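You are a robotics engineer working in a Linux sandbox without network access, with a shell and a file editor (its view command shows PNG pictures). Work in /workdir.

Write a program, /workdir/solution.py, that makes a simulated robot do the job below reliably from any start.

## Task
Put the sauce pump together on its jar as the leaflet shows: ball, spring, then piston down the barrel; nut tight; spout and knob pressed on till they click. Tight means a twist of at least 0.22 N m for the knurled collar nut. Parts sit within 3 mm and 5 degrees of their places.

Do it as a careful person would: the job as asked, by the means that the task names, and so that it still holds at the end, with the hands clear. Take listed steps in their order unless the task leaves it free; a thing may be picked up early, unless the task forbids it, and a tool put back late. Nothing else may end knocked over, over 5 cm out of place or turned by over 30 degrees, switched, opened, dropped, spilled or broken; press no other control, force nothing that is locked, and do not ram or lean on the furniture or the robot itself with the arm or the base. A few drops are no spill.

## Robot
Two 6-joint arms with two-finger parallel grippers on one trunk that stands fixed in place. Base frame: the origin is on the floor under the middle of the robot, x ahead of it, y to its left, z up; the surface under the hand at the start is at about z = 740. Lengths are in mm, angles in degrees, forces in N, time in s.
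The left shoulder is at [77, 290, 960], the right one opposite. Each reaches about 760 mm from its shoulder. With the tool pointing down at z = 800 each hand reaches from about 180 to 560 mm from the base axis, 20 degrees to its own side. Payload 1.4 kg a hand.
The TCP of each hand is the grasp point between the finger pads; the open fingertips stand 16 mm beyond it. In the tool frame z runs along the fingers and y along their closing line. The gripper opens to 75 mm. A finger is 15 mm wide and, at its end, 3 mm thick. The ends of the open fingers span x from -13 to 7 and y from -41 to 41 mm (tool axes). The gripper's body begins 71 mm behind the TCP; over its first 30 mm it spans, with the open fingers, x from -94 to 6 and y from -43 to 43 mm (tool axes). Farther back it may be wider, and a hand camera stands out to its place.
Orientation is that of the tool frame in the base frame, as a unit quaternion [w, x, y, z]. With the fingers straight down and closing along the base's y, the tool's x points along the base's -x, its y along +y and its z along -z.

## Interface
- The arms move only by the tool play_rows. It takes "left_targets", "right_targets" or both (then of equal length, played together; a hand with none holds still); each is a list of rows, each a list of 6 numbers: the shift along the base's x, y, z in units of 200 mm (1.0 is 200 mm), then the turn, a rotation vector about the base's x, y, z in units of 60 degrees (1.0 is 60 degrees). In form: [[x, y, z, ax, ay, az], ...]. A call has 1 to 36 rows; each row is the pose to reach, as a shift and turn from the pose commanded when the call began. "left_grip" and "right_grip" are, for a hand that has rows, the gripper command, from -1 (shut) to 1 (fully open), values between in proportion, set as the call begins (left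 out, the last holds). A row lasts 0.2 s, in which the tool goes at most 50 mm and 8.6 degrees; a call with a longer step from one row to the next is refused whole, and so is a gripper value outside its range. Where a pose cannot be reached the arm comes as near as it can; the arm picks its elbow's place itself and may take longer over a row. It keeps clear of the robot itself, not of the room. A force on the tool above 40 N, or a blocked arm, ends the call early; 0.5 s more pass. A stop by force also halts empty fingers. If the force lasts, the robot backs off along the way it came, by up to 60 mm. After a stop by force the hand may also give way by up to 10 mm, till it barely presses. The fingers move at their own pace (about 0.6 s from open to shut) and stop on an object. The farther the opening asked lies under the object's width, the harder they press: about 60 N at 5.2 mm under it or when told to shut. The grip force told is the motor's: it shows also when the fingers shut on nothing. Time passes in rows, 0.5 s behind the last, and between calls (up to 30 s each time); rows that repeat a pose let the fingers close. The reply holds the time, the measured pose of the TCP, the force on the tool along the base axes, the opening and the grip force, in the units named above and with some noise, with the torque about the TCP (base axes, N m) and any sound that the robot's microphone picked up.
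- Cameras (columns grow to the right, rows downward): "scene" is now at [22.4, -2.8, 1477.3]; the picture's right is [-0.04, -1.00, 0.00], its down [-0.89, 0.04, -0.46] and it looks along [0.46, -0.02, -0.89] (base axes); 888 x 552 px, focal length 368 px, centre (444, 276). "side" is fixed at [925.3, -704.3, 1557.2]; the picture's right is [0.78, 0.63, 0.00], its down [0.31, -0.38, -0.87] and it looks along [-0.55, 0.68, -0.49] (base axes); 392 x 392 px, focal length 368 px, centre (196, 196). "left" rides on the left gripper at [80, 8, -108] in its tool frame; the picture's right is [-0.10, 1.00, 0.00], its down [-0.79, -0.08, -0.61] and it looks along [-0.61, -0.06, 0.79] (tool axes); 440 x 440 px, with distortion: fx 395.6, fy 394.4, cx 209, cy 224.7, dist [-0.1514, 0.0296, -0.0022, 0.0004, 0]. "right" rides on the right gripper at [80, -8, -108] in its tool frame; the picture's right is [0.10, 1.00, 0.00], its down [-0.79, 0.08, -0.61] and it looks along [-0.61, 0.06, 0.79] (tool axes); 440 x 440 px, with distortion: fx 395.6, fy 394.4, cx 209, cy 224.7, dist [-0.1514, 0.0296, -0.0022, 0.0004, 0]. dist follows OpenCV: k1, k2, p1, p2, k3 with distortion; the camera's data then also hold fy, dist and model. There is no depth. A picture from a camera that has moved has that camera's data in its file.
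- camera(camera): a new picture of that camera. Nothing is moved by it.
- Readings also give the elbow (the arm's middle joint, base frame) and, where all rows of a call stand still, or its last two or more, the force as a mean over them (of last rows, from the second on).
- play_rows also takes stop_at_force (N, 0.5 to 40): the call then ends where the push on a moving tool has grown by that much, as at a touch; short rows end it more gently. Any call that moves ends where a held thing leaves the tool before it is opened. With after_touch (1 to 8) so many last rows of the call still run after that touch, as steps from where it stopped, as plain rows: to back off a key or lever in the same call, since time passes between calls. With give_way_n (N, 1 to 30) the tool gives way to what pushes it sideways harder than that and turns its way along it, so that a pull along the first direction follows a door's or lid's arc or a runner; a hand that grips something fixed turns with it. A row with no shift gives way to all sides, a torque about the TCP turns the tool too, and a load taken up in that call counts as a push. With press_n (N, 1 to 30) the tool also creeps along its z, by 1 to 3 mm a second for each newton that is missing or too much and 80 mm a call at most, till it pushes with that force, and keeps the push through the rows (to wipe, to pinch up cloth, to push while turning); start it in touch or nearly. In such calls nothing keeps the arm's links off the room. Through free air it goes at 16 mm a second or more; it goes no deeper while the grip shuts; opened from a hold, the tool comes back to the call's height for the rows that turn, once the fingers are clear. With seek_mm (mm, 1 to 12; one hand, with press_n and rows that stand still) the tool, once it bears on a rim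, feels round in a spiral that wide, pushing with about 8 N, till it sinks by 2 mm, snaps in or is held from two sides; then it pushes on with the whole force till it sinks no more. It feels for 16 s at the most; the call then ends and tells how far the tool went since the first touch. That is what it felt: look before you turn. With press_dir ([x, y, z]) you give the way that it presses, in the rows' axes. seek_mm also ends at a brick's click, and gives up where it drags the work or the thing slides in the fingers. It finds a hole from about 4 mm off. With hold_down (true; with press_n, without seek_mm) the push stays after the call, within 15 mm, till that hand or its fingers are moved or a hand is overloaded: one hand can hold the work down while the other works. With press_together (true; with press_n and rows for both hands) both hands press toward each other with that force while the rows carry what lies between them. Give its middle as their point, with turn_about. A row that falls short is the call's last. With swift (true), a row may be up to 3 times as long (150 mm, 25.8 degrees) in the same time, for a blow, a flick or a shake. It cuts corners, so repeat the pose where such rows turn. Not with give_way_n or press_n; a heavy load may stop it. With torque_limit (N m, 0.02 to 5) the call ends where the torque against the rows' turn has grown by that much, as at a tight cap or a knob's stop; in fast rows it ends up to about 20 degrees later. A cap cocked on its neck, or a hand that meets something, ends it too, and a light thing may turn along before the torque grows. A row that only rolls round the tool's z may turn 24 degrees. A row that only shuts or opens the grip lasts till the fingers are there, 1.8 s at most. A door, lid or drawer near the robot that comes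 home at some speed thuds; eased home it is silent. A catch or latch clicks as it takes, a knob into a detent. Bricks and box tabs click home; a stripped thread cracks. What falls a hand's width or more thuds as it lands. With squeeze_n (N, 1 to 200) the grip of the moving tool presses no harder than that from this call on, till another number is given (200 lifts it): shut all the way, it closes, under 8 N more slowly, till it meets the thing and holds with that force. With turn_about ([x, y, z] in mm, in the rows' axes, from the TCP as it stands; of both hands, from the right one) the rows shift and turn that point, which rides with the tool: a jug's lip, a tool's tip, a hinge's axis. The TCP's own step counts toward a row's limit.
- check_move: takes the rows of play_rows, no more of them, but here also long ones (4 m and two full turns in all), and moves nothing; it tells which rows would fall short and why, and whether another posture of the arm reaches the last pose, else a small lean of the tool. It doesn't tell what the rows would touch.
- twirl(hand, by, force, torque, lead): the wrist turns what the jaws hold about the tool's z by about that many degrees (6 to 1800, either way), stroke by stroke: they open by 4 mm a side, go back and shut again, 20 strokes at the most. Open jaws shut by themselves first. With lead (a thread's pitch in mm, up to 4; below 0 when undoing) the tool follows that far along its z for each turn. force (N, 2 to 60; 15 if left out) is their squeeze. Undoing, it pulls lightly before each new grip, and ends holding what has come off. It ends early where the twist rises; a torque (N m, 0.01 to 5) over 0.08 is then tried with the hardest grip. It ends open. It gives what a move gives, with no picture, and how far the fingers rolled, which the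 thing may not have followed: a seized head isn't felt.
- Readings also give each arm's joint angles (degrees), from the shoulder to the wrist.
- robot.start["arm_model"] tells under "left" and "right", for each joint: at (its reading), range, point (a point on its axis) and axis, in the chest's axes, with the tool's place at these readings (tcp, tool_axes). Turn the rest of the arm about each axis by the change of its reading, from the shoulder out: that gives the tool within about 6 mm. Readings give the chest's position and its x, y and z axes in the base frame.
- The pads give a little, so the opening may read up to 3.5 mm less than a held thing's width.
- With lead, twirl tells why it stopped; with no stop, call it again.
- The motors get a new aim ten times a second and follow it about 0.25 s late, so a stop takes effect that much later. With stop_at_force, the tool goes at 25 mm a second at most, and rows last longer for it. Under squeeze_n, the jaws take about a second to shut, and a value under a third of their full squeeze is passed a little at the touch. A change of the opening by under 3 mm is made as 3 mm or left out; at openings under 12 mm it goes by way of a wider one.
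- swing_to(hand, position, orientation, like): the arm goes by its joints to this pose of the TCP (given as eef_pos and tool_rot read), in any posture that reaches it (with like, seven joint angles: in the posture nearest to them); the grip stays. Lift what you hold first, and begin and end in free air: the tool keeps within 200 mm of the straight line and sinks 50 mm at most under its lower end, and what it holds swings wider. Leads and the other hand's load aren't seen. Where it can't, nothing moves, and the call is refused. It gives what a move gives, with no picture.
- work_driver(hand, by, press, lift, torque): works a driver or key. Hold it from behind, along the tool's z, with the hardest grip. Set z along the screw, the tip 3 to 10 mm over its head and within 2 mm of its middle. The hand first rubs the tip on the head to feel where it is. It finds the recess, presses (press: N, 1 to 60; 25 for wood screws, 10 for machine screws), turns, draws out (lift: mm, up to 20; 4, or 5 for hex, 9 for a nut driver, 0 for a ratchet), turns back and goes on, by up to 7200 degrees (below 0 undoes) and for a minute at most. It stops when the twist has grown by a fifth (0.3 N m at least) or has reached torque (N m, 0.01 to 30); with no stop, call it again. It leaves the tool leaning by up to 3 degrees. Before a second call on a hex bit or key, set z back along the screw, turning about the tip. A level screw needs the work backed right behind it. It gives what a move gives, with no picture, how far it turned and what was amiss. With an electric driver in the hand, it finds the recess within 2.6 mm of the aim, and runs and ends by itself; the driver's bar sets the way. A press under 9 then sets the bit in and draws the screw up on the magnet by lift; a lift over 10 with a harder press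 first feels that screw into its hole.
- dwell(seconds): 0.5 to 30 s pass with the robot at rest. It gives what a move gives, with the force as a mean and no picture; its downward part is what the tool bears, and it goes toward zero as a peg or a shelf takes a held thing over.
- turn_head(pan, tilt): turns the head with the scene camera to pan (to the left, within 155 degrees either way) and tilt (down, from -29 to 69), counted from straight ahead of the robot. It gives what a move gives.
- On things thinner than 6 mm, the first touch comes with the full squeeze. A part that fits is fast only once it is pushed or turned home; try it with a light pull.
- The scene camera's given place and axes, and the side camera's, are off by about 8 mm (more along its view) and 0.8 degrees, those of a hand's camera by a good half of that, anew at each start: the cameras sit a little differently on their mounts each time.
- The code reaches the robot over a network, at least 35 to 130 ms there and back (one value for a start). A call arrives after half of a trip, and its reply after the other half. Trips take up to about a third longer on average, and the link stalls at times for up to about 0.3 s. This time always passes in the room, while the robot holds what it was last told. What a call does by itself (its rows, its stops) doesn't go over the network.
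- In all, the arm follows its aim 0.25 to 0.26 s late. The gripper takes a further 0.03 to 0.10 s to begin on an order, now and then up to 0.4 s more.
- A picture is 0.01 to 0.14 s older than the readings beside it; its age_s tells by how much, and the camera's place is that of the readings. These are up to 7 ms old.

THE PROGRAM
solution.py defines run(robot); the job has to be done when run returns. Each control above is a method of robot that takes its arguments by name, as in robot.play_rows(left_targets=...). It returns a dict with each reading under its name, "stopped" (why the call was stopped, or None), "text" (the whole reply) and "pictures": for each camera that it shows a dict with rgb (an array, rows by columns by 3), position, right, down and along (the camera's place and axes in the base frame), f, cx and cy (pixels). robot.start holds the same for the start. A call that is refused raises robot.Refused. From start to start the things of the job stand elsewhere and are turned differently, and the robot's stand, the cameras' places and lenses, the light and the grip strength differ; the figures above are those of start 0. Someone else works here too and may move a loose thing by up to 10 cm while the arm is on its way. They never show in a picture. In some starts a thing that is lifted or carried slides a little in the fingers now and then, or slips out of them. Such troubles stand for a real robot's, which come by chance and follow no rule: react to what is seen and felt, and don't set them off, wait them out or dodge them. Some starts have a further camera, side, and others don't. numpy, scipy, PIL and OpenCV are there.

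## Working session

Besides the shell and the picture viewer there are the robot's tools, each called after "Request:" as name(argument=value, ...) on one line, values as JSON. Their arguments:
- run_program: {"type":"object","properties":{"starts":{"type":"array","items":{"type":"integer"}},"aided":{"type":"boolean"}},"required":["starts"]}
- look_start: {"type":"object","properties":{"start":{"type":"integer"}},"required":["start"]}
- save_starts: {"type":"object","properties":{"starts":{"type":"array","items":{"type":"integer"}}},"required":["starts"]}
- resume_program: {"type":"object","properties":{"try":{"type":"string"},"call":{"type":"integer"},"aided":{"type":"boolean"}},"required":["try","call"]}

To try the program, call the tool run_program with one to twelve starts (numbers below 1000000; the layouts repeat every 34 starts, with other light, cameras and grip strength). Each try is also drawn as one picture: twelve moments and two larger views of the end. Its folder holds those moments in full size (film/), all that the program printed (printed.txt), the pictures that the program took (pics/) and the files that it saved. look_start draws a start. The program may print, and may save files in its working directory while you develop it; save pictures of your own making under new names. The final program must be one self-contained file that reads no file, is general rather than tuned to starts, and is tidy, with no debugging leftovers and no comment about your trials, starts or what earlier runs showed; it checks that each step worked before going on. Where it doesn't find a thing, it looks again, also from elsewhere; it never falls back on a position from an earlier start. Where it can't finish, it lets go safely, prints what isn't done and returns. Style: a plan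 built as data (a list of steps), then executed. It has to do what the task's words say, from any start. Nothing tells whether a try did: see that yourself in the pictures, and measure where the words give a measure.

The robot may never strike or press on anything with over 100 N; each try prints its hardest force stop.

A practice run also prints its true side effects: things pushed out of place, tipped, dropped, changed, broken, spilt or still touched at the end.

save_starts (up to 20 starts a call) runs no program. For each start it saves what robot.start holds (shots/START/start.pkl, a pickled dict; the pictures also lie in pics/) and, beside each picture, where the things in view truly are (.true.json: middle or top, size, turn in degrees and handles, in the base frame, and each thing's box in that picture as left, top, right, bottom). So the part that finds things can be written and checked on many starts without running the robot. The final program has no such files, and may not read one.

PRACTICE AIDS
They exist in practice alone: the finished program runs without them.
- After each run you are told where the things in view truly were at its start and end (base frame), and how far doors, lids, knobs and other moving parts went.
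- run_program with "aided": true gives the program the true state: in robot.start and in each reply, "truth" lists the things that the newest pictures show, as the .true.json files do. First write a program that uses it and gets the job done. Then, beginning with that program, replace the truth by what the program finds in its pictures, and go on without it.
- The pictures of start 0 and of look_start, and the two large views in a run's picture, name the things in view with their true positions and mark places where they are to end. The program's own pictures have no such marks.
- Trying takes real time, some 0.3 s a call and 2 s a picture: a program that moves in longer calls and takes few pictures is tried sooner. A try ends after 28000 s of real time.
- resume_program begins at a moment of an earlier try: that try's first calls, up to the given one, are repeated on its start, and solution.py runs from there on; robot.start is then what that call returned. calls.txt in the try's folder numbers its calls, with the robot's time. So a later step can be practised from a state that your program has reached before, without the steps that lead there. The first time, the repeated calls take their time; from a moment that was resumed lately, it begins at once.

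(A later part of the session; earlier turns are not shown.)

```bash
cd /workdir && cat src/h_eyes.py src/h_find.py
```

```text
# ---------------------------------------------------------------- looking

# Things in the order in which they are matched: the plainest first.
TRACKED = ["jar", "lid", "board", "nut", "ring", "barrel", "bush", "spout", "piston", "knob",
           "tee", "peg", "spring", "ball", "leaflet"]


def bar(a, b, radius):
    """Corners of a square bar from a to b."""
    return carry(pose(turn_onto(UP, unit(b - a)), a), box((-radius, -radius, -radius),
                                                          (radius, radius, norm(b - a) + radius)))


def fit_noise(picture, shape, T):
    """What no fit can be sure of: most of all its distance, which follows from its size."""
    centre = place_of(T, shape.middle)
    along = np.r_[centre * 0.3 / min(shape.size, shape.width, 80), 0, 0, 0]
    return FIT_NOISE * max(1, centre[2] / 200) ** 2 + np.outer(along, along)


class Eyes:
    """Takes pictures and matches the things in them to the estimate."""

    def __init__(self, rig, space):
        self.rig, self.space, self.belief = rig, space, rig.belief
        self.sure = set()  # the things that have been made sure of
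        self.gains, self.picture = {}, None
        self.finger_fits = {hand: 0 for hand in BASES}

    def turn_head(self, pan, tilt):
        self.rig.take(self.rig.robot.turn_head(pan=pan, tilt=tilt))
        self.belief.forget("scene")

    def shoot(self, camera):
        data = self.rig.robot.camera(camera=camera)["pictures"][camera]
        picture = Picture(camera, data, self.gains.get(camera))
        self.gains[camera] = picture.gain
        if camera in BASES:
            self.belief.follow(camera, camera_pose(data) @ inverse(self.belief.nominal_mount[camera]))
            self.fit_fingers(picture)
        elif camera not in self.belief.value:
            T = camera_pose(data)
            axes = in_axes(T[:3, :3])
            self.belief.put(camera, T, axes @ spread_of(6, 12, 0.7, 0.7) @ axes.T)
        self.mask_robot(picture)
        self.picture = picture
        return picture

    def fit_fingers(self, picture):
        hand = picture.camera
        if self.rig.gap(hand) > 20 and not self.space.load(hand) and self.finger_fits[hand] < 8:
            fit = self.match(picture, hand + " fingers", Fingers(self.rig.gap(hand)), ())
            self.finger_fits[hand] += fit is not None and fit.accepted

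    def mask_robot(self, picture):
        into_camera = inverse(self.belief.where(picture.camera))
        for hand in BASES:
            points, axes, T = self.belief.arm_at(hand, self.belief.links[hand])
            pieces = [carry(T, piece) for piece in gripper_pieces(self.rig.gap(hand))]
            if hand == picture.camera:
                pieces = pieces[:6]
            else:
                bones = skeleton(points, axes)
                pieces += [bar(a, b, 38) for a, b in zip(bones, bones[1:])]
            for piece in pieces:
                picture.block(carry(into_camera, piece), 3)
        if picture.camera not in BASES:
            picture.block(carry(into_camera, box((-50, -450, 700), (146, 450, 868))), 4)

    def hiders(self, name, camera):
        """The other things that may stand before this one, in the camera's frame."""
        into_camera = inverse(self.belief.where(camera))
        return [(SHAPES[other], into_camera @ self.belief.where(other))
                for other in self.space.things() if other not in (name, "board")]

    def match(self, picture, key, shape, others, least=0.55):
        """Fits one thing and, if the fit is good, takes it into the estimate."""
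        expected, H = self.belief.relative(key, picture.camera)
        noise = fit_noise(picture, shape, expected) + LOOSE_FIT.get(key, 0.0)
        fit = fit_shape(picture, shape, expected, H @ self.belief.P @ H.T + noise, others)
        if fit is not None and fit.matched > least and fit.surprise < 28:
            self.belief.update(H, difference(fit.T, expected), fit.information, noise)
            fit.accepted = True
        return fit

    def in_sight(self, picture, name):
        """What share of a thing's outline the picture should show."""
        shape = SHAPES[name]
        T = inverse(self.belief.where(picture.camera)) @ self.belief.where(name)
        centre = place_of(T, shape.middle)
        half = picture.size / 2 / picture.focal
        if centre[2] < 30 or np.any(np.abs(centre[:2]) > 1.1 * half * centre[2] + shape.radius):
            return 0.0
        if shape.radius * picture.focal[0] / centre[2] < 4.5:
            return 0.0
        view = View(picture, shape, T, self.hiders(name, picture.camera))
        return view.share() if len(view.rows) >= 10 else 0.0

    def track(self, picture, names, least=0.55):
        """The fits of those of the things that the picture shows well enough."""
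        fits = {}
        for name in names:
            if name in self.belief.value and self.in_sight(picture, name) > LEAST_SHARE.get(name, 0.25):
                fit = self.match(picture, name, SHAPES[name], self.hiders(name, picture.camera), least)
                if fit is not None:
                    fits[name] = fit
        return fits

    def agreement(self, picture, name):
        """What share of a thing's edges can be matched; the estimate stays as it is."""
        fit = self.track(picture, [name], np.inf).get(name)
        return fit.matched if fit else 0.0

    @staticmethod
    def sees(fits, name):
        return name in fits and fits[name].accepted

    def look(self, camera, without=None):
        """Takes a picture and matches the things made sure of."""
        return self.track(self.shoot(camera), [name for name in TRACKED if name in self.sure - {without}])

    def viewpoints(self, hand, point, near, far, radius=40.0, other_arm=None, apart=None, pitch=45.0,
                   floor=0.0):
        """Motor angles, best first, from which a hand's camera sees what is round a point.

        other_arm lists postures of the other arm to keep clear of; the view should
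        cross the direction apart, and look down by about pitch; the tool stays above floor.
        """
        belief, space = self.belief, self.space
        mount = belief.value[hand]
        turns = np.array(list(itertools.product(
            heading(point - BASES[hand]) + np.arange(-90, 91, 15), (-20, 0, 15, 30, 45, 60),
            (0, -40, 40, -80, 80), np.linspace(near, far, 5))))
        R = about(2, turns[:, 0]) @ about(1, -turns[:, 1]) @ about(2, turns[:, 2]) @ DOWN
        ray = mount[:3, :3] @ unit([0.0, -0.16, 1.0])
        T = pose(R, point - (R @ (mount[:3, 3] + turns[:, 3:] * ray)[..., None])[..., 0])
        motors, room = belief.motors_for(hand, T)
        sight = R @ ray
        cost = ((turns[:, 3] - near) / 60 + np.abs(90 - angle_between(sight, -UP) - pitch) / 25
                + np.maximum(10 - room, 0) / 5 + np.abs(motors - belief.motors[hand]).sum(1) / 250)
        if apart is not None:
            cost += 2 * np.abs(unit(sight[:, :2]) @ unit(apart[:2])) ** 2
        order = np.argsort(cost)
        order = order[(room[order] > 3) & (T[order, 2, 3] > floor)]
        arms = [o for q in other_arm or [None] for o in space.arm_obstacles(OTHER[hand], q)]
        obstacles, clouds = space.obstacles(hand) + arms, gripper_clouds(OPEN) + space.load(hand)
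        for some in np.array_split(order, len(order) // 40 + 1):
            some = some[space.clearance(hand, motors[some], clouds, obstacles) > 16] if len(some) else some
            for i in some:
                line = point - np.outer(np.arange(radius + 10, turns[i, 3], 8), sight[i])
                if min(shape.distance(carry(inverse(X), line)).min() for shape, X, _ in obstacles) > 9:
                    yield motors[i]


LEAST_SHARE = {"board": 0.06, "jar": 0.2, "leaflet": 0.4, "piston": 0.1, "barrel": 0.12, "lid": 0.2}
# How much less than their edges some things' fits are to be trusted.
LOOSE_FIT = {"ball": spread_of(1.5, 3, 0.1, 0.1), "spring": spread_of(0.35, 0.8, 0.5, 0.5),
             "piston": spread_of(0.15, 0.4, 0.35, 0.35),
             "leaflet": spread_of(4, 4, 1, 1), "board": spread_of(0.4, 0.4, 0.1, 0.1)}


# ---------------------------------------------------------------- searching

@dataclass(frozen=True)
class Looks:
    """What tells a thing in a picture: a colour, where on it that is, and how it may have tipped."""
    colour: str
    mark: tuple
    size: float
    least_colour: float = 0.4
    tilts: tuple = ()
    rare_tilts: tuple = ()


LOOKS = {
    "leaflet": Looks("white", (73, 0, 132), 240),
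    "jar": Looks("black", (0, 0, 115), 100, 0.3),
    "lid": Looks("white", (0, 0, 12), 90, 0.4, (), (20, 165)),
    "nut": Looks("black", (0, 0, 20), 45, 0.4, (18,), (90, 180)),
    "bush": Looks("yellow", (0, 0, 12), 32, 0.4, (32,), (132, 180)),
    "knob": Looks("brown", (0, 0, 13), 28, 0.3, (27,), (90, 180)),
    "piston": Looks("blue", (0, 0, 8), 18, 0.2, (LYING["piston"],), (50, 72)),
    "barrel": Looks("white", (0, 0, 95), 40, 0.2, (LYING["barrel"],), (60, 180)),
    "spout": Looks("white", (0, 0, 20), 22, 0.4, (), (90,)),
    "spring": Looks("wire", (0, 0, 32), 24, 0.6, (LYING["spring"],)),
    "ball": Looks("mirror", (0, 0, 7.5), 13),
}
SQUAT = ("lid", "nut", "bush", "knob")  # these can stay leaning on the board's edge


def attitudes(name, tilts):
    """Orientations to try for a thing at these tilts."""
    turns = SHAPES[name].turns
    for tilt in tilts:
        period = 360 / turns if turns else 0 if tilt % 180 == 0 else 180 if name == "spring" else 360
        for yaw in np.arange(0, period, 12 if SHAPES[name].size > 30 else 24) if period else [0.0]:
            for sense in (1, -1) if turns and tilt == 90 else (1,):
                yield about(2, yaw) @ about(0, sense * float(tilt))


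class Finder:
    """Finds things that are not where they were believed to be, or not yet known."""

    def __init__(self, eyes):
        self.eyes, self.belief, self.space = eyes, eyes.belief, eyes.space

    def on_level(self, picture, uv, z):
        """Where the rays through pixels meet a level plane."""
        camera = self.belief.where(picture.camera)
        rays = picture.ray(np.asarray(uv, float)) @ camera[:3, :3].T
        return camera[:3, 3] + rays * ((z - camera[2, 3]) / np.minimum(rays[..., 2:], -0.05))

    def off_board(self, points):
        """How far points lie outside the board's outline; below 0 inside."""
        p = np.abs(carry(inverse(self.belief.where("board")), points)[..., :2])
        solid = SHAPES["board"].solids[0]
        return norm(np.maximum(p - solid.core, 0)) + np.minimum((p - solid.core).max(-1), 0) - solid.corners[1, 0]

    def find_board(self, picture):
        green = cv2.morphologyEx(np.uint8(picture.colours["green"] > 0.5), cv2.MORPH_OPEN, disk(3))
        _, labels, stats, _ = cv2.connectedComponentsWithStats(cv2.dilate(green, disk(15)))
        if len(stats) < 2:
            return False
        v, u = np.nonzero(green * (labels == 1 + stats[1:, cv2.CC_STAT_AREA].argmax()))
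        points = self.on_level(picture, np.c_[u, v], BOARD_Z)[:, :2].astype(np.float32)
        centre, sides, angle = cv2.minAreaRect(points)
        yaw = angle + 90 * (sides[0] > sides[1])
        best = (0, None)
        for turn in (0, 180):
            self.belief.put("board", pose(about(2, yaw + turn), [*centre, BOARD_Z]), spread_of(15, 0.1, 0.02, 2))
            for name, X in FIXTURES.items():
                self.belief.put(name, X, spread_of(0.2, 0.1, 0.05, 0.2), "board")
            whiteness = sum(View(picture, SHAPES[name], self.belief.relative(name, picture.camera)[0])
                            .scores(list(itertools.product(range(-6, 7, 2), repeat=2)))[1].max()
                            for name in ("ring", "peg", "tee"))
            best = max(best, (whiteness, self.belief.value["board"]), key=lambda option: option[0])
        self.belief.value["board"] = best[1]
        if self.eyes.sees(self.eyes.track(picture, ["board", "ring", "tee", "peg"]), "board"):
            return True
        for name in ("board", *FIXTURES):
            self.belief.forget(name)
        return False

    def unexplained(self, picture, name):
        """The pixels that no other known thing covers."""
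        into_camera, free = inverse(self.belief.where(picture.camera)), np.ones(picture.clear.shape, np.uint8)
        for other in self.space.things():
            if other not in (name, "board"):
                for rim in SHAPES[other].rims:
                    points = carry(into_camera @ self.belief.where(other), rim)
                    if points[:, 2].min() > 20:
                        hull = cv2.convexHull(np.rint(picture.project(points)).astype(np.int32))
                        cv2.polylines(cv2.fillConvexPoly(free, hull, 0), [hull], True, 0, 3)
        return free

    def seeds(self, picture, name, free, near):
        """Pixels at which the thing's colour gathers and nothing known explains it."""
        looks, into_camera = LOOKS[name], inverse(self.belief.where(picture.camera))
        step = 2
        uv = np.stack(np.meshgrid(*[np.arange(0, n, step) for n in picture.size]), -1)
        ground = self.on_level(picture, uv, BOARD_Z + looks.mark[2] / 2)
        depths = carry(into_camera, ground)[..., 2]
        wanted = (self.off_board(ground) < (480 if name == "leaflet" else 200)) & (ground[..., 0] > 130)
        wanted &= picture.clear[::step, ::step] > depths
        if near is not None:
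            wanted &= norm(ground[..., :2] - near[0][:2]) < near[1]
        if not wanted.any():
            return []
        depth = np.percentile(depths[wanted], 30)
        own = picture.wire(depth)[0] if looks.colour == "wire" else picture.colours[looks.colour]
        width = looks.size * picture.focal[0] / depth / step
        strength = (own * free)[::step, ::step].astype(np.float32)
        peaks = cv2.GaussianBlur(strength, (0, 0), 0.35 * width) - 0.9 * cv2.GaussianBlur(strength, (0, 0), width)
        ground_near = cv2.GaussianBlur(picture.ground[::step, ::step], (0, 0), width)
        peaks *= wanted * ramp(ground_near, 0.0, 0.5)
        found, least = [], max(0.015, 0.2 * peaks.max())
        while len(found) < 4 and peaks.max() > least:
            v, u = np.unravel_index(peaks.argmax(), peaks.shape)
            found.append(np.array([u, v]) * step)
            cv2.circle(peaks, (int(u), int(v)), int(0.8 * width + 1), 0, -1)
        return found

    def resting(self, picture, name, R, uv):
        """The pose in which the thing, so turned, rests with its mark at the pixel."""
        mark, low = R @ LOOKS[name].mark, R @ SHAPES[name].lowest(R)
        for floor in (BOARD_Z, TABLE_Z):
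            T = pose(R, self.on_level(picture, uv, floor + mark[2] - low[2]) - mark)
            under = T[:3, 3] + (R @ SHAPES[name].middle if tilt_of(T) % 180 < 1 else low)
            if self.off_board(under[None])[0] < 0:
                break
        return T

    def candidates(self, picture, name, seeds, tilts):
        """Poses (base frame) that explain the picture near the seeds, the likeliest first."""
        shape, into_camera, found = SHAPES[name], inverse(self.belief.where(picture.camera)), []
        for uv, R in itertools.product(seeds, attitudes(name, tilts)):
            view = View(picture, shape, into_camera @ self.resting(picture, name, R, uv))
            if len(view.rows) < 10:
                continue
            reach = max(0.45 * LOOKS[name].size, 0.3 * shape.size) * picture.focal[0] / view.depth
            steps = np.unique(np.rint(np.linspace(-reach, reach, 17)))
            shifts = np.array(list(itertools.product(steps, steps)))
            edge, colour = view.scores(shifts)
            score = edge + 0.5 * colour
            found.append((score.max(), self.resting(picture, name, R, uv + shifts[score.argmax()])))
        return [T for _, T in sorted(found, key=lambda item: -item[0])]

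    def doubtful(self, name, T):
        """Whether a thing at this pose may be leaning by more than one distant look tells."""
        if tilt_of(T) % 180 > 1:
            return True
        return name in SQUAT and -7 < self.off_board(T[None, :3, 3])[0] < SHAPES[name].solids[0].reach + 5

    def freedom(self, name, T):
        """How far from a first guess the thing may be."""
        slack = 3 + SHAPES[name].size / 25
        if not self.doubtful(name, T):
            spread = spread_of(slack, 0.1, 0.05, 6)
        elif name in LYING and abs(tilt_of(T) - LYING[name]) < 12:
            spread = spread_of(slack, 2.5, 3.5, 10)
        else:
            spread = spread_of(slack, 2.5, 10, 10)
        if not SHAPES[name].turns:
            keep = np.eye(6) - np.pad(0.95 * np.outer(T[:3, 2], T[:3, 2]), (3, 0))
            spread = keep @ spread @ keep.T
        lever = moved_to(place_of(T, SHAPES[name].middle), T[:3, 3])
        return lever @ spread @ lever.T

    @staticmethod
    def stands_out(picture, shape, T, free):
        """What share of the unexplained pixels round a thing's outline show bare board or table."""
        inside = np.zeros(free.shape, np.uint8)
        for rim in shape.rims:
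            cv2.fillConvexPoly(inside, cv2.convexHull(np.rint(picture.project(carry(T, rim))).astype(np.int32)), 1)
        around = (cv2.dilate(inside, disk(11)) > cv2.dilate(inside, disk(5))) & (free > 0) & (picture.clear > 9e3)
        return (picture.ground[around].sum() + 3) / (around.sum() + 5)

    def best_fit(self, picture, name, poses, free):
        """(worth, fit, pose tried) for the best of the first few poses."""
        best, others, shape = (0, None, None), self.eyes.hiders(name, picture.camera), SHAPES[name]
        into_camera = inverse(self.belief.where(picture.camera))
        axes = in_axes(into_camera[:3, :3])
        for T in poses[:5]:
            H = self.belief.jacobian(picture.camera, T[:3, 3])
            spread = axes @ (self.freedom(name, T) + H @ self.belief.P @ H.T) @ axes.T
            spread += fit_noise(picture, shape, into_camera @ T)
            fit = fit_shape(picture, shape, into_camera @ T, spread, others)
            if fit and fit.share > 0.3 and fit.colour > LOOKS[name].least_colour:
                apart = 1.0 if name == "leaflet" else self.stands_out(picture, shape, fit.T, free)
                worth = (fit.matched + 0.25 * (fit.colour - 1) + 0.2 * min(fit.share - 0.7, 0)
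                         + 0.6 * min(apart - 0.8, 0) - 0.002 * fit.surprise)
                best = max(best, (worth, fit, T), key=lambda option: option[0])
        return best

    def find(self, picture, name, near=None):
        """Searches a picture for a thing, if given near a (point, distance); tells whether it is there."""
        free = self.unexplained(picture, name)
        seeds = self.seeds(picture, name, free, near)
        worth, fit, T = 0.0, None, None
        for tilts, handicap in (((0,), 0.0), (LOOKS[name].tilts, 0.02), (LOOKS[name].rare_tilts, 0.08)):
            if tilts and worth < 0.9 - 1.5 * handicap:
                best = self.best_fit(picture, name, self.candidates(picture, name, seeds, tilts), free)
                if best[0] - handicap > worth:
                    worth, fit, T = best[0] - handicap, *best[1:]
        note("find", name, len(seeds), fit and "%.2f: %.2f/%.2f/%.2f" % (worth, fit.matched, fit.colour, fit.share))
        if worth < 0.5:
            return False
        R = (self.belief.where(picture.camera) @ fit.T)[:3, :3]
        if not self.doubtful(name, T):
            R = turn_onto(R[:, 2], T[:3, 2]) @ R
        T = self.resting(picture, name, R, picture.project(place_of(fit.T, LOOKS[name].mark)))
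        self.belief.put(name, T, self.freedom(name, T) + spread_of(8, 0, 0, 0))
        self.eyes.track(picture, [name])
        return True
```

```bash
cd /workdir && cat src/h_scout.py dev/hooks.py dev/lib.py dev/ed.py
```

```text
# ---------------------------------------------------------------- making sure

PARTS = ("lid", "nut", "bush", "knob", "piston", "barrel", "spout", "spring", "ball")
HEAD_POSES = [(0, 62), (18, 54), (-18, 54), (0, 44)]
OVER_ALL = 885.0  # a tool at this height passes over any part that stands on the board
CONVINCING = {"ball": 0.55, "spring": 0.66}
LABEL = np.array(list(itertools.product([65], np.linspace(-32, 32, 12), np.linspace(48, 86, 8))))


class Scout:
    """Finds each thing and makes sure of it by a close look from another side."""

    def __init__(self, eyes):
        self.eyes, self.finder = eyes, Finder(eyes)
        self.belief, self.space = eyes.belief, eyes.space
        self.found_from = {}  # for things not yet made sure of: the camera and its place
        self.label = 0.0      # evidence that the label is on the jar's +x side

    def middle(self, name):
        return place_of(self.belief.where(name), SHAPES[name].middle)

    def find(self, picture, name, near=None):
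        found = self.finder.find(picture, name, near)
        if found:
            self.eyes.sure.discard(name)
            self.found_from[name] = picture.camera, self.belief.where(picture.camera)[:3, 3]
        return found

    def expect_kept(self, name):
        """Takes a part to be on its fixture until a close look tells."""
        self.belief.put(name, KEPT[name][1], spread_of(0.3, 0.3, 1, 2), KEPT[name][0])
        self.found_from[name] = "scene", self.belief.where("scene")[:3, 3]
        return True

    def overview(self):
        """The fits in a picture of the head camera, with the arms out of its view."""
        for hand in BASES:
            self.space.park(hand)
        return self.eyes.look("scene")

    def look_at(self, point, near, far, radius, hands=None, **wishes):
        """A hand camera's picture of a point, or None if no hand gets to see it."""
        floor = 0.0 if self.eyes.sure.issuperset(PARTS) else OVER_ALL
        for hand in hands or sorted(BASES, key=lambda hand: norm(BASES[hand] - point)):
            if self.space.load(hand):
                continue
            self.space.park(OTHER[hand])
            goals = self.eyes.viewpoints(hand, point, near, far, radius, floor=floor, **wishes)
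            if self.space.travel_to_any(hand, goals):
                self.eyes.look(hand)
                for name in list(self.found_from):
                    self.check(self.eyes.picture, name)
                return self.eyes.picture
        return None

    def check(self, picture, name):
        """Makes sure of a thing if this picture bears out the one it was found in."""
        camera, place = self.found_from[name]
        T, middle, eye = self.belief.where(name), self.middle(name), self.belief.where(picture.camera)[:3, 3]
        doubtful = self.belief.holder[name] is None and self.finder.doubtful(name, T)
        if (doubtful and camera == "scene") or angle_between(eye - middle, place - middle) < 22:
            return
        if norm(eye - middle) > 420 or self.eyes.in_sight(picture, name) < 0.55:
            return
        if self.eyes.sees(self.eyes.track(picture, [name], CONVINCING.get(name, 0.7)), name):
            del self.found_from[name]
            self.eyes.sure.add(name)
            T = self.belief.where(name)
            if doubtful and tilt_of(T) < 4:
                floor = min(BOARD_Z, TABLE_Z, key=lambda z: abs(z - T[2, 3]))
                residual = [floor - T[2, 3], *rotvec(turn_onto(T[:3, 2], UP))[:2]]
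                self.belief.insist(self.belief.jacobian(name, T[:3, 3])[2:5], residual, [0.6, 1.0, 1.0])
            self.lay_flat(name)
            note("sure", name, self.middle(name), tilt_of(self.belief.where(name)))

    def lay_flat(self, name):
        """Takes in that both ends of a lying part rest on the table or the board, if they nearly do."""
        lying = abs(tilt_of(self.belief.where(name)) - 90) < 20
        for z, radius in LYING_ON.get(name, ()) if lying else ():
            T = self.belief.where(name)
            point = place_of(T, z * UP - radius * unit(T[2, :3] * [1, 1, 0]))
            gap = point[2] - (BOARD_Z if self.finder.off_board(point[None])[0] < 0 else TABLE_Z)
            if -8 < gap < 4.5:
                self.belief.insist(self.belief.jacobian(name, point)[2:3], np.array([-gap]), [0.5])

    def confirm(self, name):
        """Looks at a thing from close by until two views agree; forgets it if they do not."""
        misses = 0
        for _ in range(5):
            if name in self.eyes.sure or misses == 2:
                break
            point = self.middle(name)
            picture = self.look_at(point, 240, 380, SHAPES[name].radius, pitch=45 + 15 * misses,
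                                   apart=point - self.found_from[name][1])
            if picture is None:
                break
            if name not in self.eyes.sure and not self.find(picture, name, (point, 100)):
                self.found_from[name] = self.found_from[name][0], self.belief.where(picture.camera)[:3, 3]
                misses += 1
        if name not in self.eyes.sure:
            self.lose(name)
        return name in self.eyes.sure

    def lose(self, name):
        self.eyes.sure.discard(name)
        self.found_from.pop(name, None)
        self.belief.forget(name)

    def search_pictures(self, last):
        """The overview, then close pictures: first of the last known place and of what is hidden."""
        self.overview()
        yield self.eyes.picture
        grid = itertools.product((-175, 0, 175), np.linspace(-450, 450, 7), [10])
        spots = carry(self.belief.where("board"), list(grid))
        eye = self.belief.where("scene")[:3, 3]
        jar = self.middle("jar")
        behind_jar = eye + (jar + 45 * UP - eye) * (BOARD_Z - eye[2]) / (jar[2] + 45 - eye[2])
        spots = sorted(spots, key=lambda spot: spot[0] if last is None else norm(spot - last))
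        first = [] if last is None else [np.r_[last[:2], BOARD_Z + 15]]
        for spot in first + [behind_jar + 25 * UP] + spots:
            picture = self.look_at(spot, 300, 440, 40, pitch=60, apart=spot - eye)
            if picture is not None:
                yield picture

    def locate(self, name, last=None):
        """Finds a thing anew."""
        if last is None and name in self.belief.value:
            last = self.middle(name)
        self.lose(name)
        if name in KEPT and self.expect_kept(name) and self.confirm(name):
            return
        for picture in self.search_pictures(last):
            if self.find(picture, name) and self.confirm(name):
                return
        raise Failed(f"the {name} was not found")

    def recheck(self, name, hand):
        """Makes sure of a thing that a hand has just put down."""
        self.eyes.sure.discard(name)
        T = self.belief.where(name)
        self.belief.loosen(name, self.finder.freedom(name, T))
        self.found_from[name] = hand, self.middle(name) + 300 * UP
        if not self.confirm(name):
            self.locate(name, T[:3, 3])

    def follow_jar(self):
        """Finds the jar again, with what is on it, after it has been moved."""
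        for spread in (spread_of(8, 0, 0, 4), spread_of(40, 0, 0, 10), spread_of(20, 0, 0, 40)):
            self.belief.loosen("jar", spread)
            self.eyes.sure.discard("jar")
            self.overview()
            if self.eyes.sees(self.eyes.track(self.eyes.picture, ["jar"], 0.72), "jar"):
                self.eyes.sure.add("jar")
                return
        raise Failed("the jar was not found")

    def review(self, names):
        """Finds again the jar, and those of these loose parts that are no longer in their places."""
        def missing(fits):
            gone = [name for name, fit in fits.items() if fit.share > 0.5 and fit.matched < 0.45]
            return [name for name in ("jar", *names)
                    if name not in self.eyes.sure or (name in gone and name != "ball")]

        for name in missing(self.eyes.look("scene")) and missing(self.overview()):
            if name == "jar":
                self.follow_jar()
            else:
                self.locate(name)

    def read_label(self, picture):
        T = self.belief.relative("jar", picture.camera)[0]
        dark = np.maximum(picture.colours["black"], picture.colours["brown"])
        for side in (1, -1):
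            points = carry(T, LABEL * [side, 1, 1])
            facing = side * T[:3, 0] @ unit(-points.mean(0))
            uv = picture.project(points)
            seen = picture.shows(uv, points[:, 2])
            for other, X in self.eyes.hiders("jar", picture.camera):
                seen &= ~other.hides(carry(inverse(X), points), inverse(X)[:3, 3], 2)
            if facing > 0.18 and seen.mean() > 0.4:
                u, v = np.rint(uv[seen]).astype(int).T
                self.label += side * facing * seen.mean() * (dark[v, u].mean() - picture.ground[v, u].mean())

    def find_label(self):
        """Turns the estimate of the jar so that its x axis points through the label."""
        for side, hand in itertools.product((1, -1), BASES):
            if abs(self.label) < 0.25:
                jar = self.belief.where("jar")
                point = place_of(jar, LABEL.mean(0) * [side, 1, 1])
                picture = self.look_at(point, 240, 400, 30, [hand], pitch=35, apart=jar[:3, 1])
                if picture is not None:
                    self.read_label(picture)
        note("label", self.label)
        if abs(self.label) < 0.1:
            raise Failed("the jar's label was not seen")
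        if self.label < 0:
            self.belief.value["jar"] = self.belief.value["jar"] @ pose(about(2, 180.0))
            self.label = -self.label

    def find_workplace(self):
        """The overview in which the board, the leaflet and the jar have been found."""
        for hand in BASES:
            self.space.park(hand)
        for pan, tilt in HEAD_POSES:
            self.eyes.turn_head(pan, tilt)
            self.eyes.look("scene")
            picture = self.eyes.picture
            if "board" not in self.eyes.sure and self.finder.find_board(picture):
                self.eyes.sure.update(("board", *FIXTURES))
            for name in ("leaflet", "jar"):
                if "board" in self.eyes.sure and name not in self.eyes.sure and self.finder.find(picture, name):
                    self.eyes.sure.add(name)
            if self.eyes.sure.issuperset(("leaflet", "jar")):
                break
        if "jar" not in self.eyes.sure:
            raise Failed("the jar on its board was not found")
        return picture

    def survey(self):
        """Finds everything; the first close looks also tell how the arms are bent."""
        picture = self.find_workplace()
        self.read_label(picture)
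        for name in sorted(PARTS, key=lambda name: name not in KEPT):
            if name in KEPT:
                self.expect_kept(name)
            else:
                self.find(picture, name)
        for hand, landmark in (("left", "ring"), ("right", "stand")):
            for name, pitch in (("jar", 40), (landmark, 60)):
                picture = self.look_at(self.middle(name), 260, 400, SHAPES[name].radius, [hand], pitch=pitch)
                if picture is not None:
                    self.read_label(picture)
        self.find_label()
        for name in sorted(self.found_from, key=lambda name: self.middle(name)[1]):
            self.confirm(name)
        for name in PARTS:
            if name not in self.eyes.sure:
                self.locate(name)



# ---- dev hooks
import time,pickle,traceback
np.set_printoptions(precision=1,suppress=True,linewidth=200)
SH={'sauce pump jar':'jar','pump lid':'lid','pump barrel':'barrel','steel valve ball':'ball','pump spring':'spring','pump piston':'piston','yellow guide bush':'bush','knurled collar nut':'nut','pump spout':'spout','brown pump knob':'knob','green pump board':'board','sauce pump leaflet':'leaflet'}
LOG=open('log.txt','w'); TRUTH={}; NPIC=[0]; NCALL=[0]; T0=time.time(); STEP0=[0]; LIMIT=170
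def note(*a):
    _print('[%d]'%NCALL[0],*[round(float(x),2) if isinstance(x,(float,np.floating)) else x for x in a],file=LOG,flush=True)
_print=print
def print(*a,**k):
    note('PRINT',*a); _print(*a,**k)
class Spy:
    def __init__(s,robot): s.r=robot; s.start=robot.start; s.Refused=robot.Refused; s.see(robot.start)
    def see(s,r):
        for t in r.get('truth') or []: TRUTH[SH.get(t['name'],t['name'])]=t
    def __getattr__(s,n):
        def f(**k):
            if NCALL[0]-STEP0[0]>LIMIT: raise RuntimeError('watchdog')
            NCALL[0]+=1; r=getattr(s.r,n)(**k); s.see(r)
            if n=='check_move' and 'fall short' in r['text']: note('CHECK',r['text'][:160].replace('\n',' '))
            if n not in('camera','check_move','turn_head'):
                if r.get('stopped') or n!='play_rows' or 'out of reach' in r['text'] or 'sound' in r['text'] or 'hear' in r['text']:
                    note('REPLY',n,r.get('stopped'),' | '.join(l for l in r['text'].split('\n') if not l.startswith(('left_','right_','chest','head','time_s','stops so','left joints','right joints')))[:300])
            return r
        return f
PEND=[None]
def flush():
    if PEND[0] is None: return
    im,name,txt=PEND[0]; PEND[0]=None
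    if 'scene' not in name: im=np.ascontiguousarray(im[::-1,::-1])
    cv2.imwrite(name,im[...,::-1],[cv2.IMWRITE_JPEG_QUALITY,80])
_shoot=Eyes.shoot
def shoot(s,camera):
    flush(); NPIC[0]+=1; PEND[0]=None; pic=_shoot(s,camera); b=s.belief
    with open('rec.pkl','ab') as f: pickle.dump(dict(n=NPIC[0],camera=camera,keys=b.keys,value=b.value,holder=b.holder,links=b.links,motors=b.motors,P=b.P.astype(np.float32),sure=s.sure,gain=pic.gain,gaps={h:s.rig.gap(h) for h in BASES}),f)
    im=cv2.resize((255*(pic.rgb/255)**.75).astype(np.uint8),None,fx=2,fy=2,interpolation=cv2.INTER_CUBIC)
    m=cv2.resize((pic.clear<9e3).astype(np.uint8),None,fx=2,fy=2,interpolation=cv2.INTER_NEAREST); im[(m>0)&(cv2.erode(m,np.ones((3,3)))==0)]=(0,255,255)
    PEND[0]=(im,'o%03d_%s.jpg'%(NPIC[0],camera),[]); return pic
Eyes.shoot=shoot
_track=Eyes.track
def track(s,pic,names,*a,**k):
    fits=_track(s,pic,names,*a,**k); b=s.belief
    if a and a[0]>1: return fits
    if fits: note('pic',NPIC[0],pic.camera,' '.join('%s%s %.2f/%.0f'%('' if f.accepted else '!',n,f.matched,f.surprise) for n,f in fits.items()))
    for n,f in fits.items():
        v=View(pic,SHAPES[n],b.relative(n,pic.camera)[0],s.hiders(n,pic.camera))
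        if len(v.rows)==0 or PEND[0] is None: continue
        P_,uv,_=v.lines(v.T)
        for u in uv[pic.shows(uv,P_[:,2])]: cv2.circle(PEND[0][0],tuple(np.rint((u+.5)*2-.5).astype(int).tolist()),1,(255,0,255) if f.accepted else (255,0,0),-1)
    return fits
Eyes.track=track
def tell(b,names):
    for n in names:
        if n in TRUTH and n in b.value: t=TRUTH[n]; T=b.where(n); note('TRUTH',n,t['centre'],t['foot_top_z'],'yaw',t['yaw'],'tilt',t.get('tilt'),'belief',place_of(T,SHAPES[n].middle),T[2,3],heading(T[:3,0])+90,tilt_of(T))
def checkpoint(job,k):
    rig=job.rig; r,pic=rig.robot,job.eyes.picture; rig.robot=job.eyes.picture=None
    rig.reply={a:v for a,v in rig.reply.items() if a not in('pictures','truth')}
    D=lambda o,skip:{a:v for a,v in o.__dict__.items() if a not in skip}
    links=('rig','belief','space','eyes','planner','scout','finder','robot')
    S={a:D(o,links) for a,o in dict(job=job,rig=rig,belief=job.belief,eyes=job.eyes,scout=job.scout,space=job.space).items()}
    S['job']={**S['job'],'fitted':list(job.fitted),'held':None,'grasp':None}
    pickle.dump((k,NPIC[0],S),open('cp%02d_%d.pkl'%(k,NCALL[0]),'wb')); rig.robot=r; job.eyes.picture=pic
def restore(robot,f):
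    NCALL[0]=int(f.split('_')[-1][:-4]); spy=Spy(robot); spy.start=pickle.load(open('/workdir/shots/%d/start.pkl'%(int(f.split('start')[1].split('/')[0])%34),'rb'))
    job=Job(spy); k,NPIC[0],S=pickle.load(open(f,'rb'))
    for a,o in dict(job=job,rig=job.rig,belief=job.belief,eyes=job.eyes,scout=job.scout,space=job.space).items(): o.__dict__.update(S[a])
    job.fitted={s.part:s.seat for s in PLAN[:k] if s.part}
    return job,k
RESUME=None; UNTIL=UNTIL2=99
def run(robot):
    res=RESUME and robot.start['time_s']>3
    job,k=restore(robot,RESUME) if res else (Job(Spy(robot)),0)
    try:
        for number,step in enumerate(PLAN):
            if number<k or number>=(UNTIL2 if res else UNTIL): continue
            STEP0[0]=NCALL[0]; note('#### STEP',number,step.text,'t',job.rig.reply['time_s'],'real',round(time.time()-T0))
            if not carry_out(job,step):
                job.give_up(); print('not done: from',step.text); return
            tell(job.belief,[step.part] if step.part else PARTS if number==0 else [])
            checkpoint(job,number+1)
        print('The pump is together.' if number<UNTIL or res else 'stopped early')
    except Exception:
        note('CRASH',traceback.format_exc()[-900:]); _print('CRASH')
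    finally: flush(); note('END t',job.rig.reply['time_s'],'real',round(time.time()-T0))
import glob,pickle,sys,time
sys.path.insert(0,'/workdir')
_src=''.join(open(f).read() for f in sorted(glob.glob('/workdir/src/*.py')))
open('/tmp/all_src.py','w').write(_src)
exec(compile(_src,'/tmp/all_src.py','exec'))
from tr import truth
from montage import mont
np.set_printoptions(precision=2,suppress=True,linewidth=170)
def tpose(n,t):
    """pose of an upright thing from truth"""
    c=np.array(t['centre'],float); y=t['yaw']
    if n=='spout':
        R=about(2,y-90.); return pose(R,[*(c-R@[42,0,0])[:2],760])
    if n=='board': return pose(about(2,y+90.),[c[0],c[1],750])
    if n=='leaflet':
        R=about(2,y+90.); return pose(R,[*(c-R@[95,0,0])[:2],740])
    return pose(about(2,y-90. if n in('jar','lid') else 0.),[c[0],c[1],t['foot_top_z'][0]])
def overlay(pic,items,scale=3,crop=None,gamma=.75):
    im=cv2.resize((255*(pic.rgb/255)**gamma).astype(np.uint8),None,fx=scale,fy=scale,interpolation=cv2.INTER_CUBIC)
    b=cv2.resize((pic.clear<9e3).astype(np.uint8),None,fx=scale,fy=scale,interpolation=cv2.INTER_NEAREST); im[(b>0)&(cv2.erode(b,np.ones((3,3)))==0)]=(0,255,255)
    for view,col in items:
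        if len(view.rows)==0: continue
        P_,uv,_=view.lines(view.T)
        for u in uv[pic.shows(uv,P_[:,2])]: cv2.circle(im,tuple(np.rint((u+.5)*scale-.5).astype(int).tolist()),1,col,-1)
    if crop is not None:
        (u,v),r=crop; im=cv2.getRectSubPix(im,(int(2*r*scale),)*2,((u+.5)*scale,(v+.5)*scale))
    return im if pic.camera=='scene' else np.ascontiguousarray(im[::-1,::-1])
import sys
def rep(f,a,b,n=1):
    p='/workdir/'+f; s=open(p).read()
    assert s.count(a)>=1,(f,a[:60])
    assert n==0 or s.count(a)==n,(f,a[:60],s.count(a))
    open(p,'w').write(s.replace(a,b))
def between(f,a,b,new):
    p='/workdir/'+f; s=open(p).read(); i=s.index(a); j=s.index(b,i) if b else len(s)
    open(p,'w').write(s[:i]+new+s[j:])
```

```bash
cd /workdir && cat src/i_grasp.py
```

```text
# ---------------------------------------------------------------- grasps

@dataclass(frozen=True)
class Hold:
    """Where the pads may bear on a part (heights in its frame), and how hard."""
    width: float
    low: float
    high: float
    squeeze: float
    cost: float = 0.0
    inset: float = 0.0  # how much farther than usual from the pads' edges it has to sit

    @property
    def middle(self):
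        return (self.low + self.high) / 2 * UP


HOLDS = {
    "lid": [Hold(42.6, 14, 32, 60)],
    "barrel": [Hold(42, 100, 110, 45), Hold(32, 55, 85, 40, 2.0)],
    "ball": [Hold(15, 7.5, 7.5, 10)],
    "spring": [Hold(23, 42, 64, 18)],
    "piston": [Hold(12, 60, 84, 45)],
    "bush": [Hold(21, 12, 23, 40), Hold(41, 6.5, 11.2, 30, 1.0)],
    "nut": [Hold(55.8, 6, 31, 40)],
    "spout": [Hold(26, 10, 30, 60), Hold(9.6, 30.5, 39, 60, 0.8)],
    "knob": [Hold(35.8, 1, 14.5, 60)],
}
# Long parts that have tipped over are taken from the side.
SIDE_HOLDS = {
    "barrel": [Hold(42, 100, 110, 60), Hold(32, 72, 96, 50), Hold(32, 40, 64, 40), Hold(32, 8, 32, 50, 0.5)],
    "spring": [Hold(23, 40, 64, 18), Hold(23, 0, 24, 18)],
    "piston": [Hold(12, 58, 82, 50), Hold(12, 30, 54, 50), Hold(23.6, 1.5, 14, 50, 0.3)],
}
TURNING_HOLD = Hold(55.8, 6, 31, 20, inset=3.5)
LEANS = (0, 10, 20, 28, 35, 42, 52, 64, 76, 88, -15, -30, -45, -58, -72, -88)
SIDE_LEANS = (40, 46, 52, 58, 66, 76, 88, 102, 110, 117, 123, 129, 135, 140, 145)
SIDE_SPINS = np.array([0.0, 5, -5, 10, -10, 15, -15, 21, -21, 28, -28, 45, -45, 70, -70])
SWINGS = (0, 18, -18, 35, -35)
FINGERTIP = np.array([(5.2, 0, 16), (-9, 0, 16)])
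# The edges of a finger's pad in the tool frame: x * a + z * b stays under c.
PAD_EDGES = np.array([(0, 1, 16), (1, 0, 5.2), (-0.79, 0.61, 16.9), (0, -1, 14)])
SPINS = np.arange(0.0, 360, 12)
LONGEST_STROKE = 150.0
STOP_COST = 2.5
APPROACH = np.array([0.0, 12, 26, 40])


@dataclass(frozen=True)
class Grasp:
    hold: Hold
    T: np.ndarray  # the tool's pose in the part's frame
    cost: float
    spare: float = 22.0  # how much wider than the part the fingers open
    swing: float = 0.0   # how far the closing fingers swing a lying part round
    hand: str = None

    @property
    def opening(self):
        return min(self.hold.width + self.spare + 0.45 * abs(self.swing), OPEN)

    @property
    def ready(self):
        """The tool's pose in the part's frame before the fingers close."""
        R = rot(self.swing * np.cross(self.T[:3, 1], UP))
        return pose(R, self.hold.middle - R @ self.hold.middle) @ self.T


@dataclass(frozen=True)
class Seat:
    """Where a part is to be put, in the frame of its holder."""
    holder: str
    T: np.ndarray
    mouth: float = 0.0        # how far above its seat the part first meets it
    spins: tuple = None       # the turns about its axis that will do; None for any
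    least_drop: float = 0.0   # how far above its seat the fingers have to let go
    guide: str = None         # the thing whose tip it meets first, if that is not its holder
    facing: str = None        # the thing whose x axis it has to point along


def bearing(hold, T):
    """Heights along a hold, and how well each lies on the pads of tools at T (part's frame)."""
    heights = np.linspace(hold.low, hold.high, 25)
    on_pad = carry(inverse(T), np.outer(heights, UP))
    inside = np.min(PAD_EDGES[:, 2] - on_pad[..., ::2] @ PAD_EDGES[:, :2].T, -1)
    return heights, ramp(inside - hold.inset, 0.5, 4.5)


def rated(name, hold, T, cost, least=3.5):
    """The grasp with the cost of a short bearing added, as a list that is empty if it will not do."""
    length = max(hold.high - hold.low, 8)
    firmness = bearing(hold, T)[1].mean() * length
    own = cloud_clearance(gripper_clouds(hold.width + 4), T[None], [(SHAPES[name], pose(), 0.0)])
    if firmness < least or own[0] < 1.4:
        return []
    return [Grasp(hold, T, hold.cost + cost + 11 / min(firmness, 14) - 11 / min(length, 14))]


@functools.lru_cache(None)
def grasps(name, *holds):
    """For each lean of the tool some grasps, from shallow to firm, cheapest first."""
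    found = []
    spots = np.array(list(itertools.product(np.arange(-12, 6.0), [0], np.arange(-2, 24.0))))
    for hold, lean in itertools.product(holds or HOLDS[name], LEANS):
        R = about(1, -float(lean)) @ DOWN
        T = pose(R, hold.middle - spots @ R.T)
        firmness = bearing(hold, T)[1].mean(1) * max(hold.high - hold.low, 8)
        order = np.argsort(-carry(T, FINGERTIP)[..., 2].min(1) - 0.3 * firmness)
        for i in {order[np.argmax(firmness[order] >= level)] for level in (3.5, 5, 7, 10, 14)}:
            found += rated(name, hold, T[i], (lean / 35) ** 2 + 0.5 * (lean < 0))
    return sorted(found, key=lambda grasp: grasp.cost)


@functools.lru_cache(None)
def side_grasps(name):
    """For each hold and lean, grasps whose fingertips pass the part's axis by little, cheapest first."""
    families = []
    for hold, lean, flip in itertools.product(SIDE_HOLDS[name], SIDE_LEANS, (0.0, 180.0)):
        R, family = about(1, float(lean)) @ about(2, flip) @ DOWN, []
        swing_cost = 0.08 if hold.high - hold.low > 20 else 0.25  # a short piece may wedge instead
        for depth in (4.0, 5.2, 6.5, 8.5):
            T = pose(R, [-depth - np.min(FINGERTIP @ R[0]), 0, 0])
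            heights, weights = bearing(Hold(0, -40, 40, 0), T)
            T = shifted(T, hold.middle - heights @ weights / weights.sum() * UP)
            family += [replace(grasp, cost=grasp.cost + abs(swing) * swing_cost, spare=15, swing=swing)
                       for grasp in rated(name, hold, T, 1 + ((lean - 90) / 60) ** 2, 1.6) for swing in SWINGS]
        if family:
            families.append(sorted(family, key=lambda grasp: grasp.cost))
    return sorted(families, key=lambda family: family[0].cost)


def tipped(name, T):
    return name in LYING and 35 < tilt_of(T) < 145


def spun(T, spins, G):
    return T @ pose(about(2, np.asarray(spins, float))) @ G


class Planner:
    """Chooses the hand and the grasp with which a part can be both taken and put."""

    def __init__(self, space):
        self.space, self.belief = space, space.belief
        self.memo = {}

    def seat_pose(self, seat):
        T = self.belief.frame(seat.holder) @ seat.T
        if seat.facing:
            T = T @ pose(about(2, heading(self.belief.where(seat.facing)[:3, 0] @ T[:3, :3])))
        return T

    def reach_cost(self, hand, tools, heights):
        """Grows as the joints near their ends and as the wrist twists."""
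        motors, rooms = zip(*[self.belief.motors_for(hand, shifted(tools, h * UP)) for h in heights])
        lowest = carry(tools, np.vstack(gripper_pieces(20)))[..., 2].min(1) + min(heights)
        room = np.where(lowest > TABLE_Z - 3, np.min(rooms, 0), 0)
        twist = np.abs(motors[0][:, 4:]) @ [1 / 120, 1 / 300]
        return np.where(room > 2, np.maximum(14 - room, 0) ** 2 / 70 + twist, np.inf)

    def clearances(self, hand, tools, heights, gap, obstacles):
        """The least distance of an arm from things, its tool being at these heights over each pose."""
        clouds = gripper_clouds(gap)
        best = cloud_clearance(clouds[:2] + clouds[7:], shifted(tools, heights[0] * UP), obstacles)
        for h in heights:
            some = best > 0
            if some.any():
                motors = self.belief.motors_for(hand, shifted(tools[some], h * UP))[0]
                best[some] = np.minimum(best[some], self.space.clearance(hand, motors, clouds, obstacles))
        return best

    def pick_costs(self, name, T, hand, grasp, spins):
        """What it costs to take the part at T with the grasp turned about its axis."""
        tools, others = spun(T, spins, grasp.ready), self.space.obstacles(without=(name,))
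        cost, own = self.reach_cost(hand, tools, APPROACH[[0, -1]]), [(SHAPES[name], T, 0.0)]
        some = np.flatnonzero(cost < np.inf)
        if len(some) and SHAPES[name].turns:
            cost[some[cloud_clearance(gripper_clouds(grasp.hold.width + 4), tools[some], own) < 1.3]] = np.inf
            some = np.flatnonzero(cost < np.inf)
        if len(some):
            gaps = self.clearances(hand, tools[some], APPROACH[:3], grasp.opening, others + own)
            cost[some] += np.where(gaps > 1.2, np.maximum(5 - gaps, 0) ** 2 / 12, np.inf)
            some = np.flatnonzero(cost < np.inf)
        if len(some) and grasp.swing:
            swung = tools[some] @ inverse(grasp.T)
            cost[some[cloud_clearance([Cloud(SHAPES[name].points)], swung, others[1:]) < -1]] = np.inf
        return grasp.cost + cost

    def side_pick(self, name, T, hand, family):
        """The best of a family of grasps for a tipped part, turned about its axis, or None."""
        best, spins = None, SIDE_SPINS + heading(T[2, :3])
        for grasp in family:
            if best is None or grasp.cost + 0.3 < best.cost:
                cost = self.pick_costs(name, T, hand, grasp, spins)
                if cost.min() < (best.cost if best else np.inf):
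                    best = replace(grasp, T=spun(pose(), spins[cost.argmin()], grasp.T), cost=cost.min(), hand=hand)
        return best

    def put_costs(self, name, hand, hold, tools, seat):
        """Costs, and the heights above the seat at which the fingers have to let go."""
        cost = self.reach_cost(hand, tools, (seat.least_drop, seat.mouth + 14))
        obstacles = self.space.obstacles(without=(name,))
        drops = np.full(len(tools), np.inf)
        for drop in seat.least_drop + np.array([0.0, 1.5, 3, 5, 8, 12]):
            some = np.flatnonzero((cost < np.inf) & (drops == np.inf))
            for spare in (0, 12):
                if len(some):
                    some = some[self.clearances(hand, tools[some], [drop], hold.width + spare, obstacles) > 1]
            drops[some] = drop
        return cost + (drops - seat.least_drop) / 3, drops

    def best_put(self, name, grasp, seat):
        """(cost, turn about the seat's axis, height at which to let go) for a grasp."""
        spins = SPINS if seat.spins is None else np.array(seat.spins, float)
        tools = spun(self.seat_pose(seat), spins, grasp.T)
        cost, drops = self.put_costs(name, grasp.hand, grasp.hold, tools, seat)
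        return cost.min(), spins[cost.argmin()], drops[cost.argmin()]

    def remembered(self, key, work):
        if key not in self.memo:
            self.memo[key] = work()
        return self.memo[key]

    def from_above(self, name, T, grasp, hand, seat, limit):
        """The grasp turned about an upright part in the way that suits both ends best, or None."""
        spins = SPINS + (heading(T[2, :3]) if tilt_of(T) > 8 else 0.0)
        cost = self.remembered((id(grasp), hand, T.tobytes()),
                               lambda: self.pick_costs(name, T, hand, grasp, spins))
        spins, cost = spins[cost < limit], cost[cost < limit]
        if len(spins) == 0:
            return None
        if seat.spins is None:
            cost = cost + self.remembered((id(grasp), hand, seat.holder, seat.T.tobytes()),
                                          lambda: self.best_put(name, replace(grasp, hand=hand), seat)[0])
        else:
            tools = [spun(self.seat_pose(seat), spins + spin, grasp.T) for spin in seat.spins]
            cost = cost + np.min([self.put_costs(name, hand, grasp.hold, t, seat)[0] for t in tools], 0)
        return replace(grasp, T=spun(pose(), spins[cost.argmin()], grasp.T), cost=cost.min(), hand=hand)

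    def from_the_side(self, name, T, family, hand, seat, limit):
        """The grasp of a family that suits a tipped part best, with the cost of both ends, or None."""
        grasp = self.remembered((id(family), hand, T.tobytes()), lambda: self.side_pick(name, T, hand, family))
        if grasp is None or grasp.cost >= limit:
            return None
        return replace(grasp, cost=grasp.cost + self.best_put(name, grasp, seat)[0])

    def choose(self, name, T, seat, limit):
        """The best grasp for taking a part from the pose T to a seat, or None."""
        best = None
        take, kinds = (self.from_the_side, side_grasps(name)) if tipped(name, T) else (self.from_above, grasps(name))
        for kind, hand in itertools.product(kinds, BASES):
            if (kind[0] if tipped(name, T) else kind).cost + 0.2 >= limit:
                break
            grasp = take(name, T, kind, hand, seat, limit)
            if grasp and grasp.cost < limit:
                best, limit = grasp, grasp.cost
        return best

    def free_spots(self, name, count):
        """Places on the board with room round them, best those that suit the arms at both ends."""
        grid = itertools.product(np.arange(-120, 121, 20), np.arange(-380, 381, 20), [0])
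        spots = carry(self.belief.where("board"), list(grid))
        room = np.min([shape.distance(carry(inverse(X), spots + z * UP))
                       for shape, X, _ in self.space.obstacles(without=(name, "board"))[1:] for z in (10, 60)], 0)
        room = np.minimum(room, spots[:, 0] - 190) - SHAPES[name].radius
        ends = [self.belief.where(thing)[:3, 3] for thing in (name, "jar")]
        bases = [min(BASES.values(), key=lambda base: norm(base - end)) for end in ends]
        cost = sum(np.square((norm((spots - base)[:, :2]) - 370) / 70) for base in bases)
        cost = np.where(room > 12, cost + np.square(np.maximum(75 - room, 0) / 25), np.inf)
        chosen = []
        while len(chosen) < count and cost.min() < np.inf:
            chosen.append(spots[cost.argmin()])
            cost[norm(spots - chosen[-1]) < 70] = np.inf
        return chosen

    def stopovers(self, name, lying):
        """Poses in which a part may be set down on its way: upright, then perhaps lying."""
        spots = self.remembered(name, lambda: self.free_spots(name, 4))
        for spot in spots:
            for yaw in np.arange(0.0, 360 / SHAPES[name].turns, 60) if SHAPES[name].turns else [0.0]:
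                yield Seat(None, pose(about(2, yaw), spot), spins=(0,) if SHAPES[name].turns else None)
        for spot, yaw in itertools.product(spots[:3], (180, 225, 135, 270, 90, 315, 45, 0)) if lying else ():
            R = about(2, float(yaw)) @ about(1, LYING[name])
            middle, low = R @ SHAPES[name].middle, R[2] @ SHAPES[name].lowest(R)
            yield Seat(None, pose(R, spot - [middle[0], middle[1], low - 0.3]))

    def best_way(self, name, T, seat, limit, stops):
        """(cost, first grasp, where that puts the part) with at most so many stopovers, or None."""
        direct = self.choose(name, T, seat, min(limit, 16.0))
        best, limit = ((direct.cost, direct, seat), direct.cost) if direct else (None, limit)
        for stop in self.stopovers(name, stops > 1 and tipped(name, T)) if stops else ():
            if limit < STOP_COST + 1.5 + 3.5 * tipped(name, stop.T):
                break
            first = self.choose(name, T, stop, limit - STOP_COST - 0.5)
            rest = first and self.best_way(name, stop.T, seat, limit - first.cost - STOP_COST,
                                           int(tipped(name, stop.T)))
            if rest:
                best = first.cost + STOP_COST + rest[0], first, stop
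                limit = best[0] - 1
        return best

    def next_move(self, name, seat):
        """(grasp, seat) for a part's next move: to its seat if that goes well, else to a stopover."""
        self.memo, T = {}, self.belief.where(name)
        best = self.best_way(name, T, seat, 36.0, 2 * (name != "ball"))
        if name == "spring" and tipped(name, T):
            T = T @ pose(about(0, 180.0), 2 * SHAPES[name].middle)
            other_end = self.best_way(name, T, seat, best[0] if best else 36.0, 2)
            if other_end:
                best = other_end
                self.belief.place(name, T, np.zeros((6, 6)), like=name)
        if best is None:
            raise Failed(f"no grasp takes the {name} to its place")
        return best[1:]

    def next_stop(self, name, grasp, seat, planned):
        """For a part that is held: where it was to go if it can be put there, else a stopover."""
        self.memo, held = {}, replace(grasp, T=inverse(self.belief.value[name]))
        if planned and self.best_put(name, held, planned)[0] < np.inf:
            return planned
        stops = [stop for stop in self.stopovers(name, name in LYING)
                 if self.best_put(name, held, stop)[0] < np.inf]
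        if not stops:
            raise Failed(f"the {name} cannot be put down as it is held")
        return next((stop for stop in stops[:8] if seat and self.choose(name, stop.T, seat, 16.0)), stops[0])

    def strokes(self, name, sinks):
        """(grasp, turns about its axis) with the longest way through which a hand can turn a part."""
        T, step = pose(p=self.belief.where(name)[:3, 3]), 6.0
        spins, best = np.arange(0, 360, step), (0, None, None)
        obstacles = self.space.obstacles(without=(name,))
        for grasp, hand in itertools.product(grasps(name, TURNING_HOLD), BASES):
            if LONGEST_STROKE - 25 * grasp.cost <= best[0]:
                break
            tools = spun(T, spins, grasp.T)
            free = self.reach_cost(hand, tools, (-sinks, 0, 20)) < 2.2
            if free.any():
                free[free] = self.clearances(hand, tools[free], (-sinks, 0), OPEN, obstacles) > 1.5
            for run in np.split(np.arange(2 * len(spins)), np.flatnonzero(~np.tile(free, 2))):
                spare = max(0, len(run) - 2 - int(LONGEST_STROKE / step)) // 2
                run = run[1 + spare:len(run) - spare]
                worth = step * (len(run) - 1) - 25 * grasp.cost
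                if len(run) > 5 and (best[1] is None or worth > best[0]):
                    best = worth, replace(grasp, hand=hand), step * run[::-1]
        if best[1] is None:
            raise Failed(f"no hand can turn the {name}")
        return best[1:]
```

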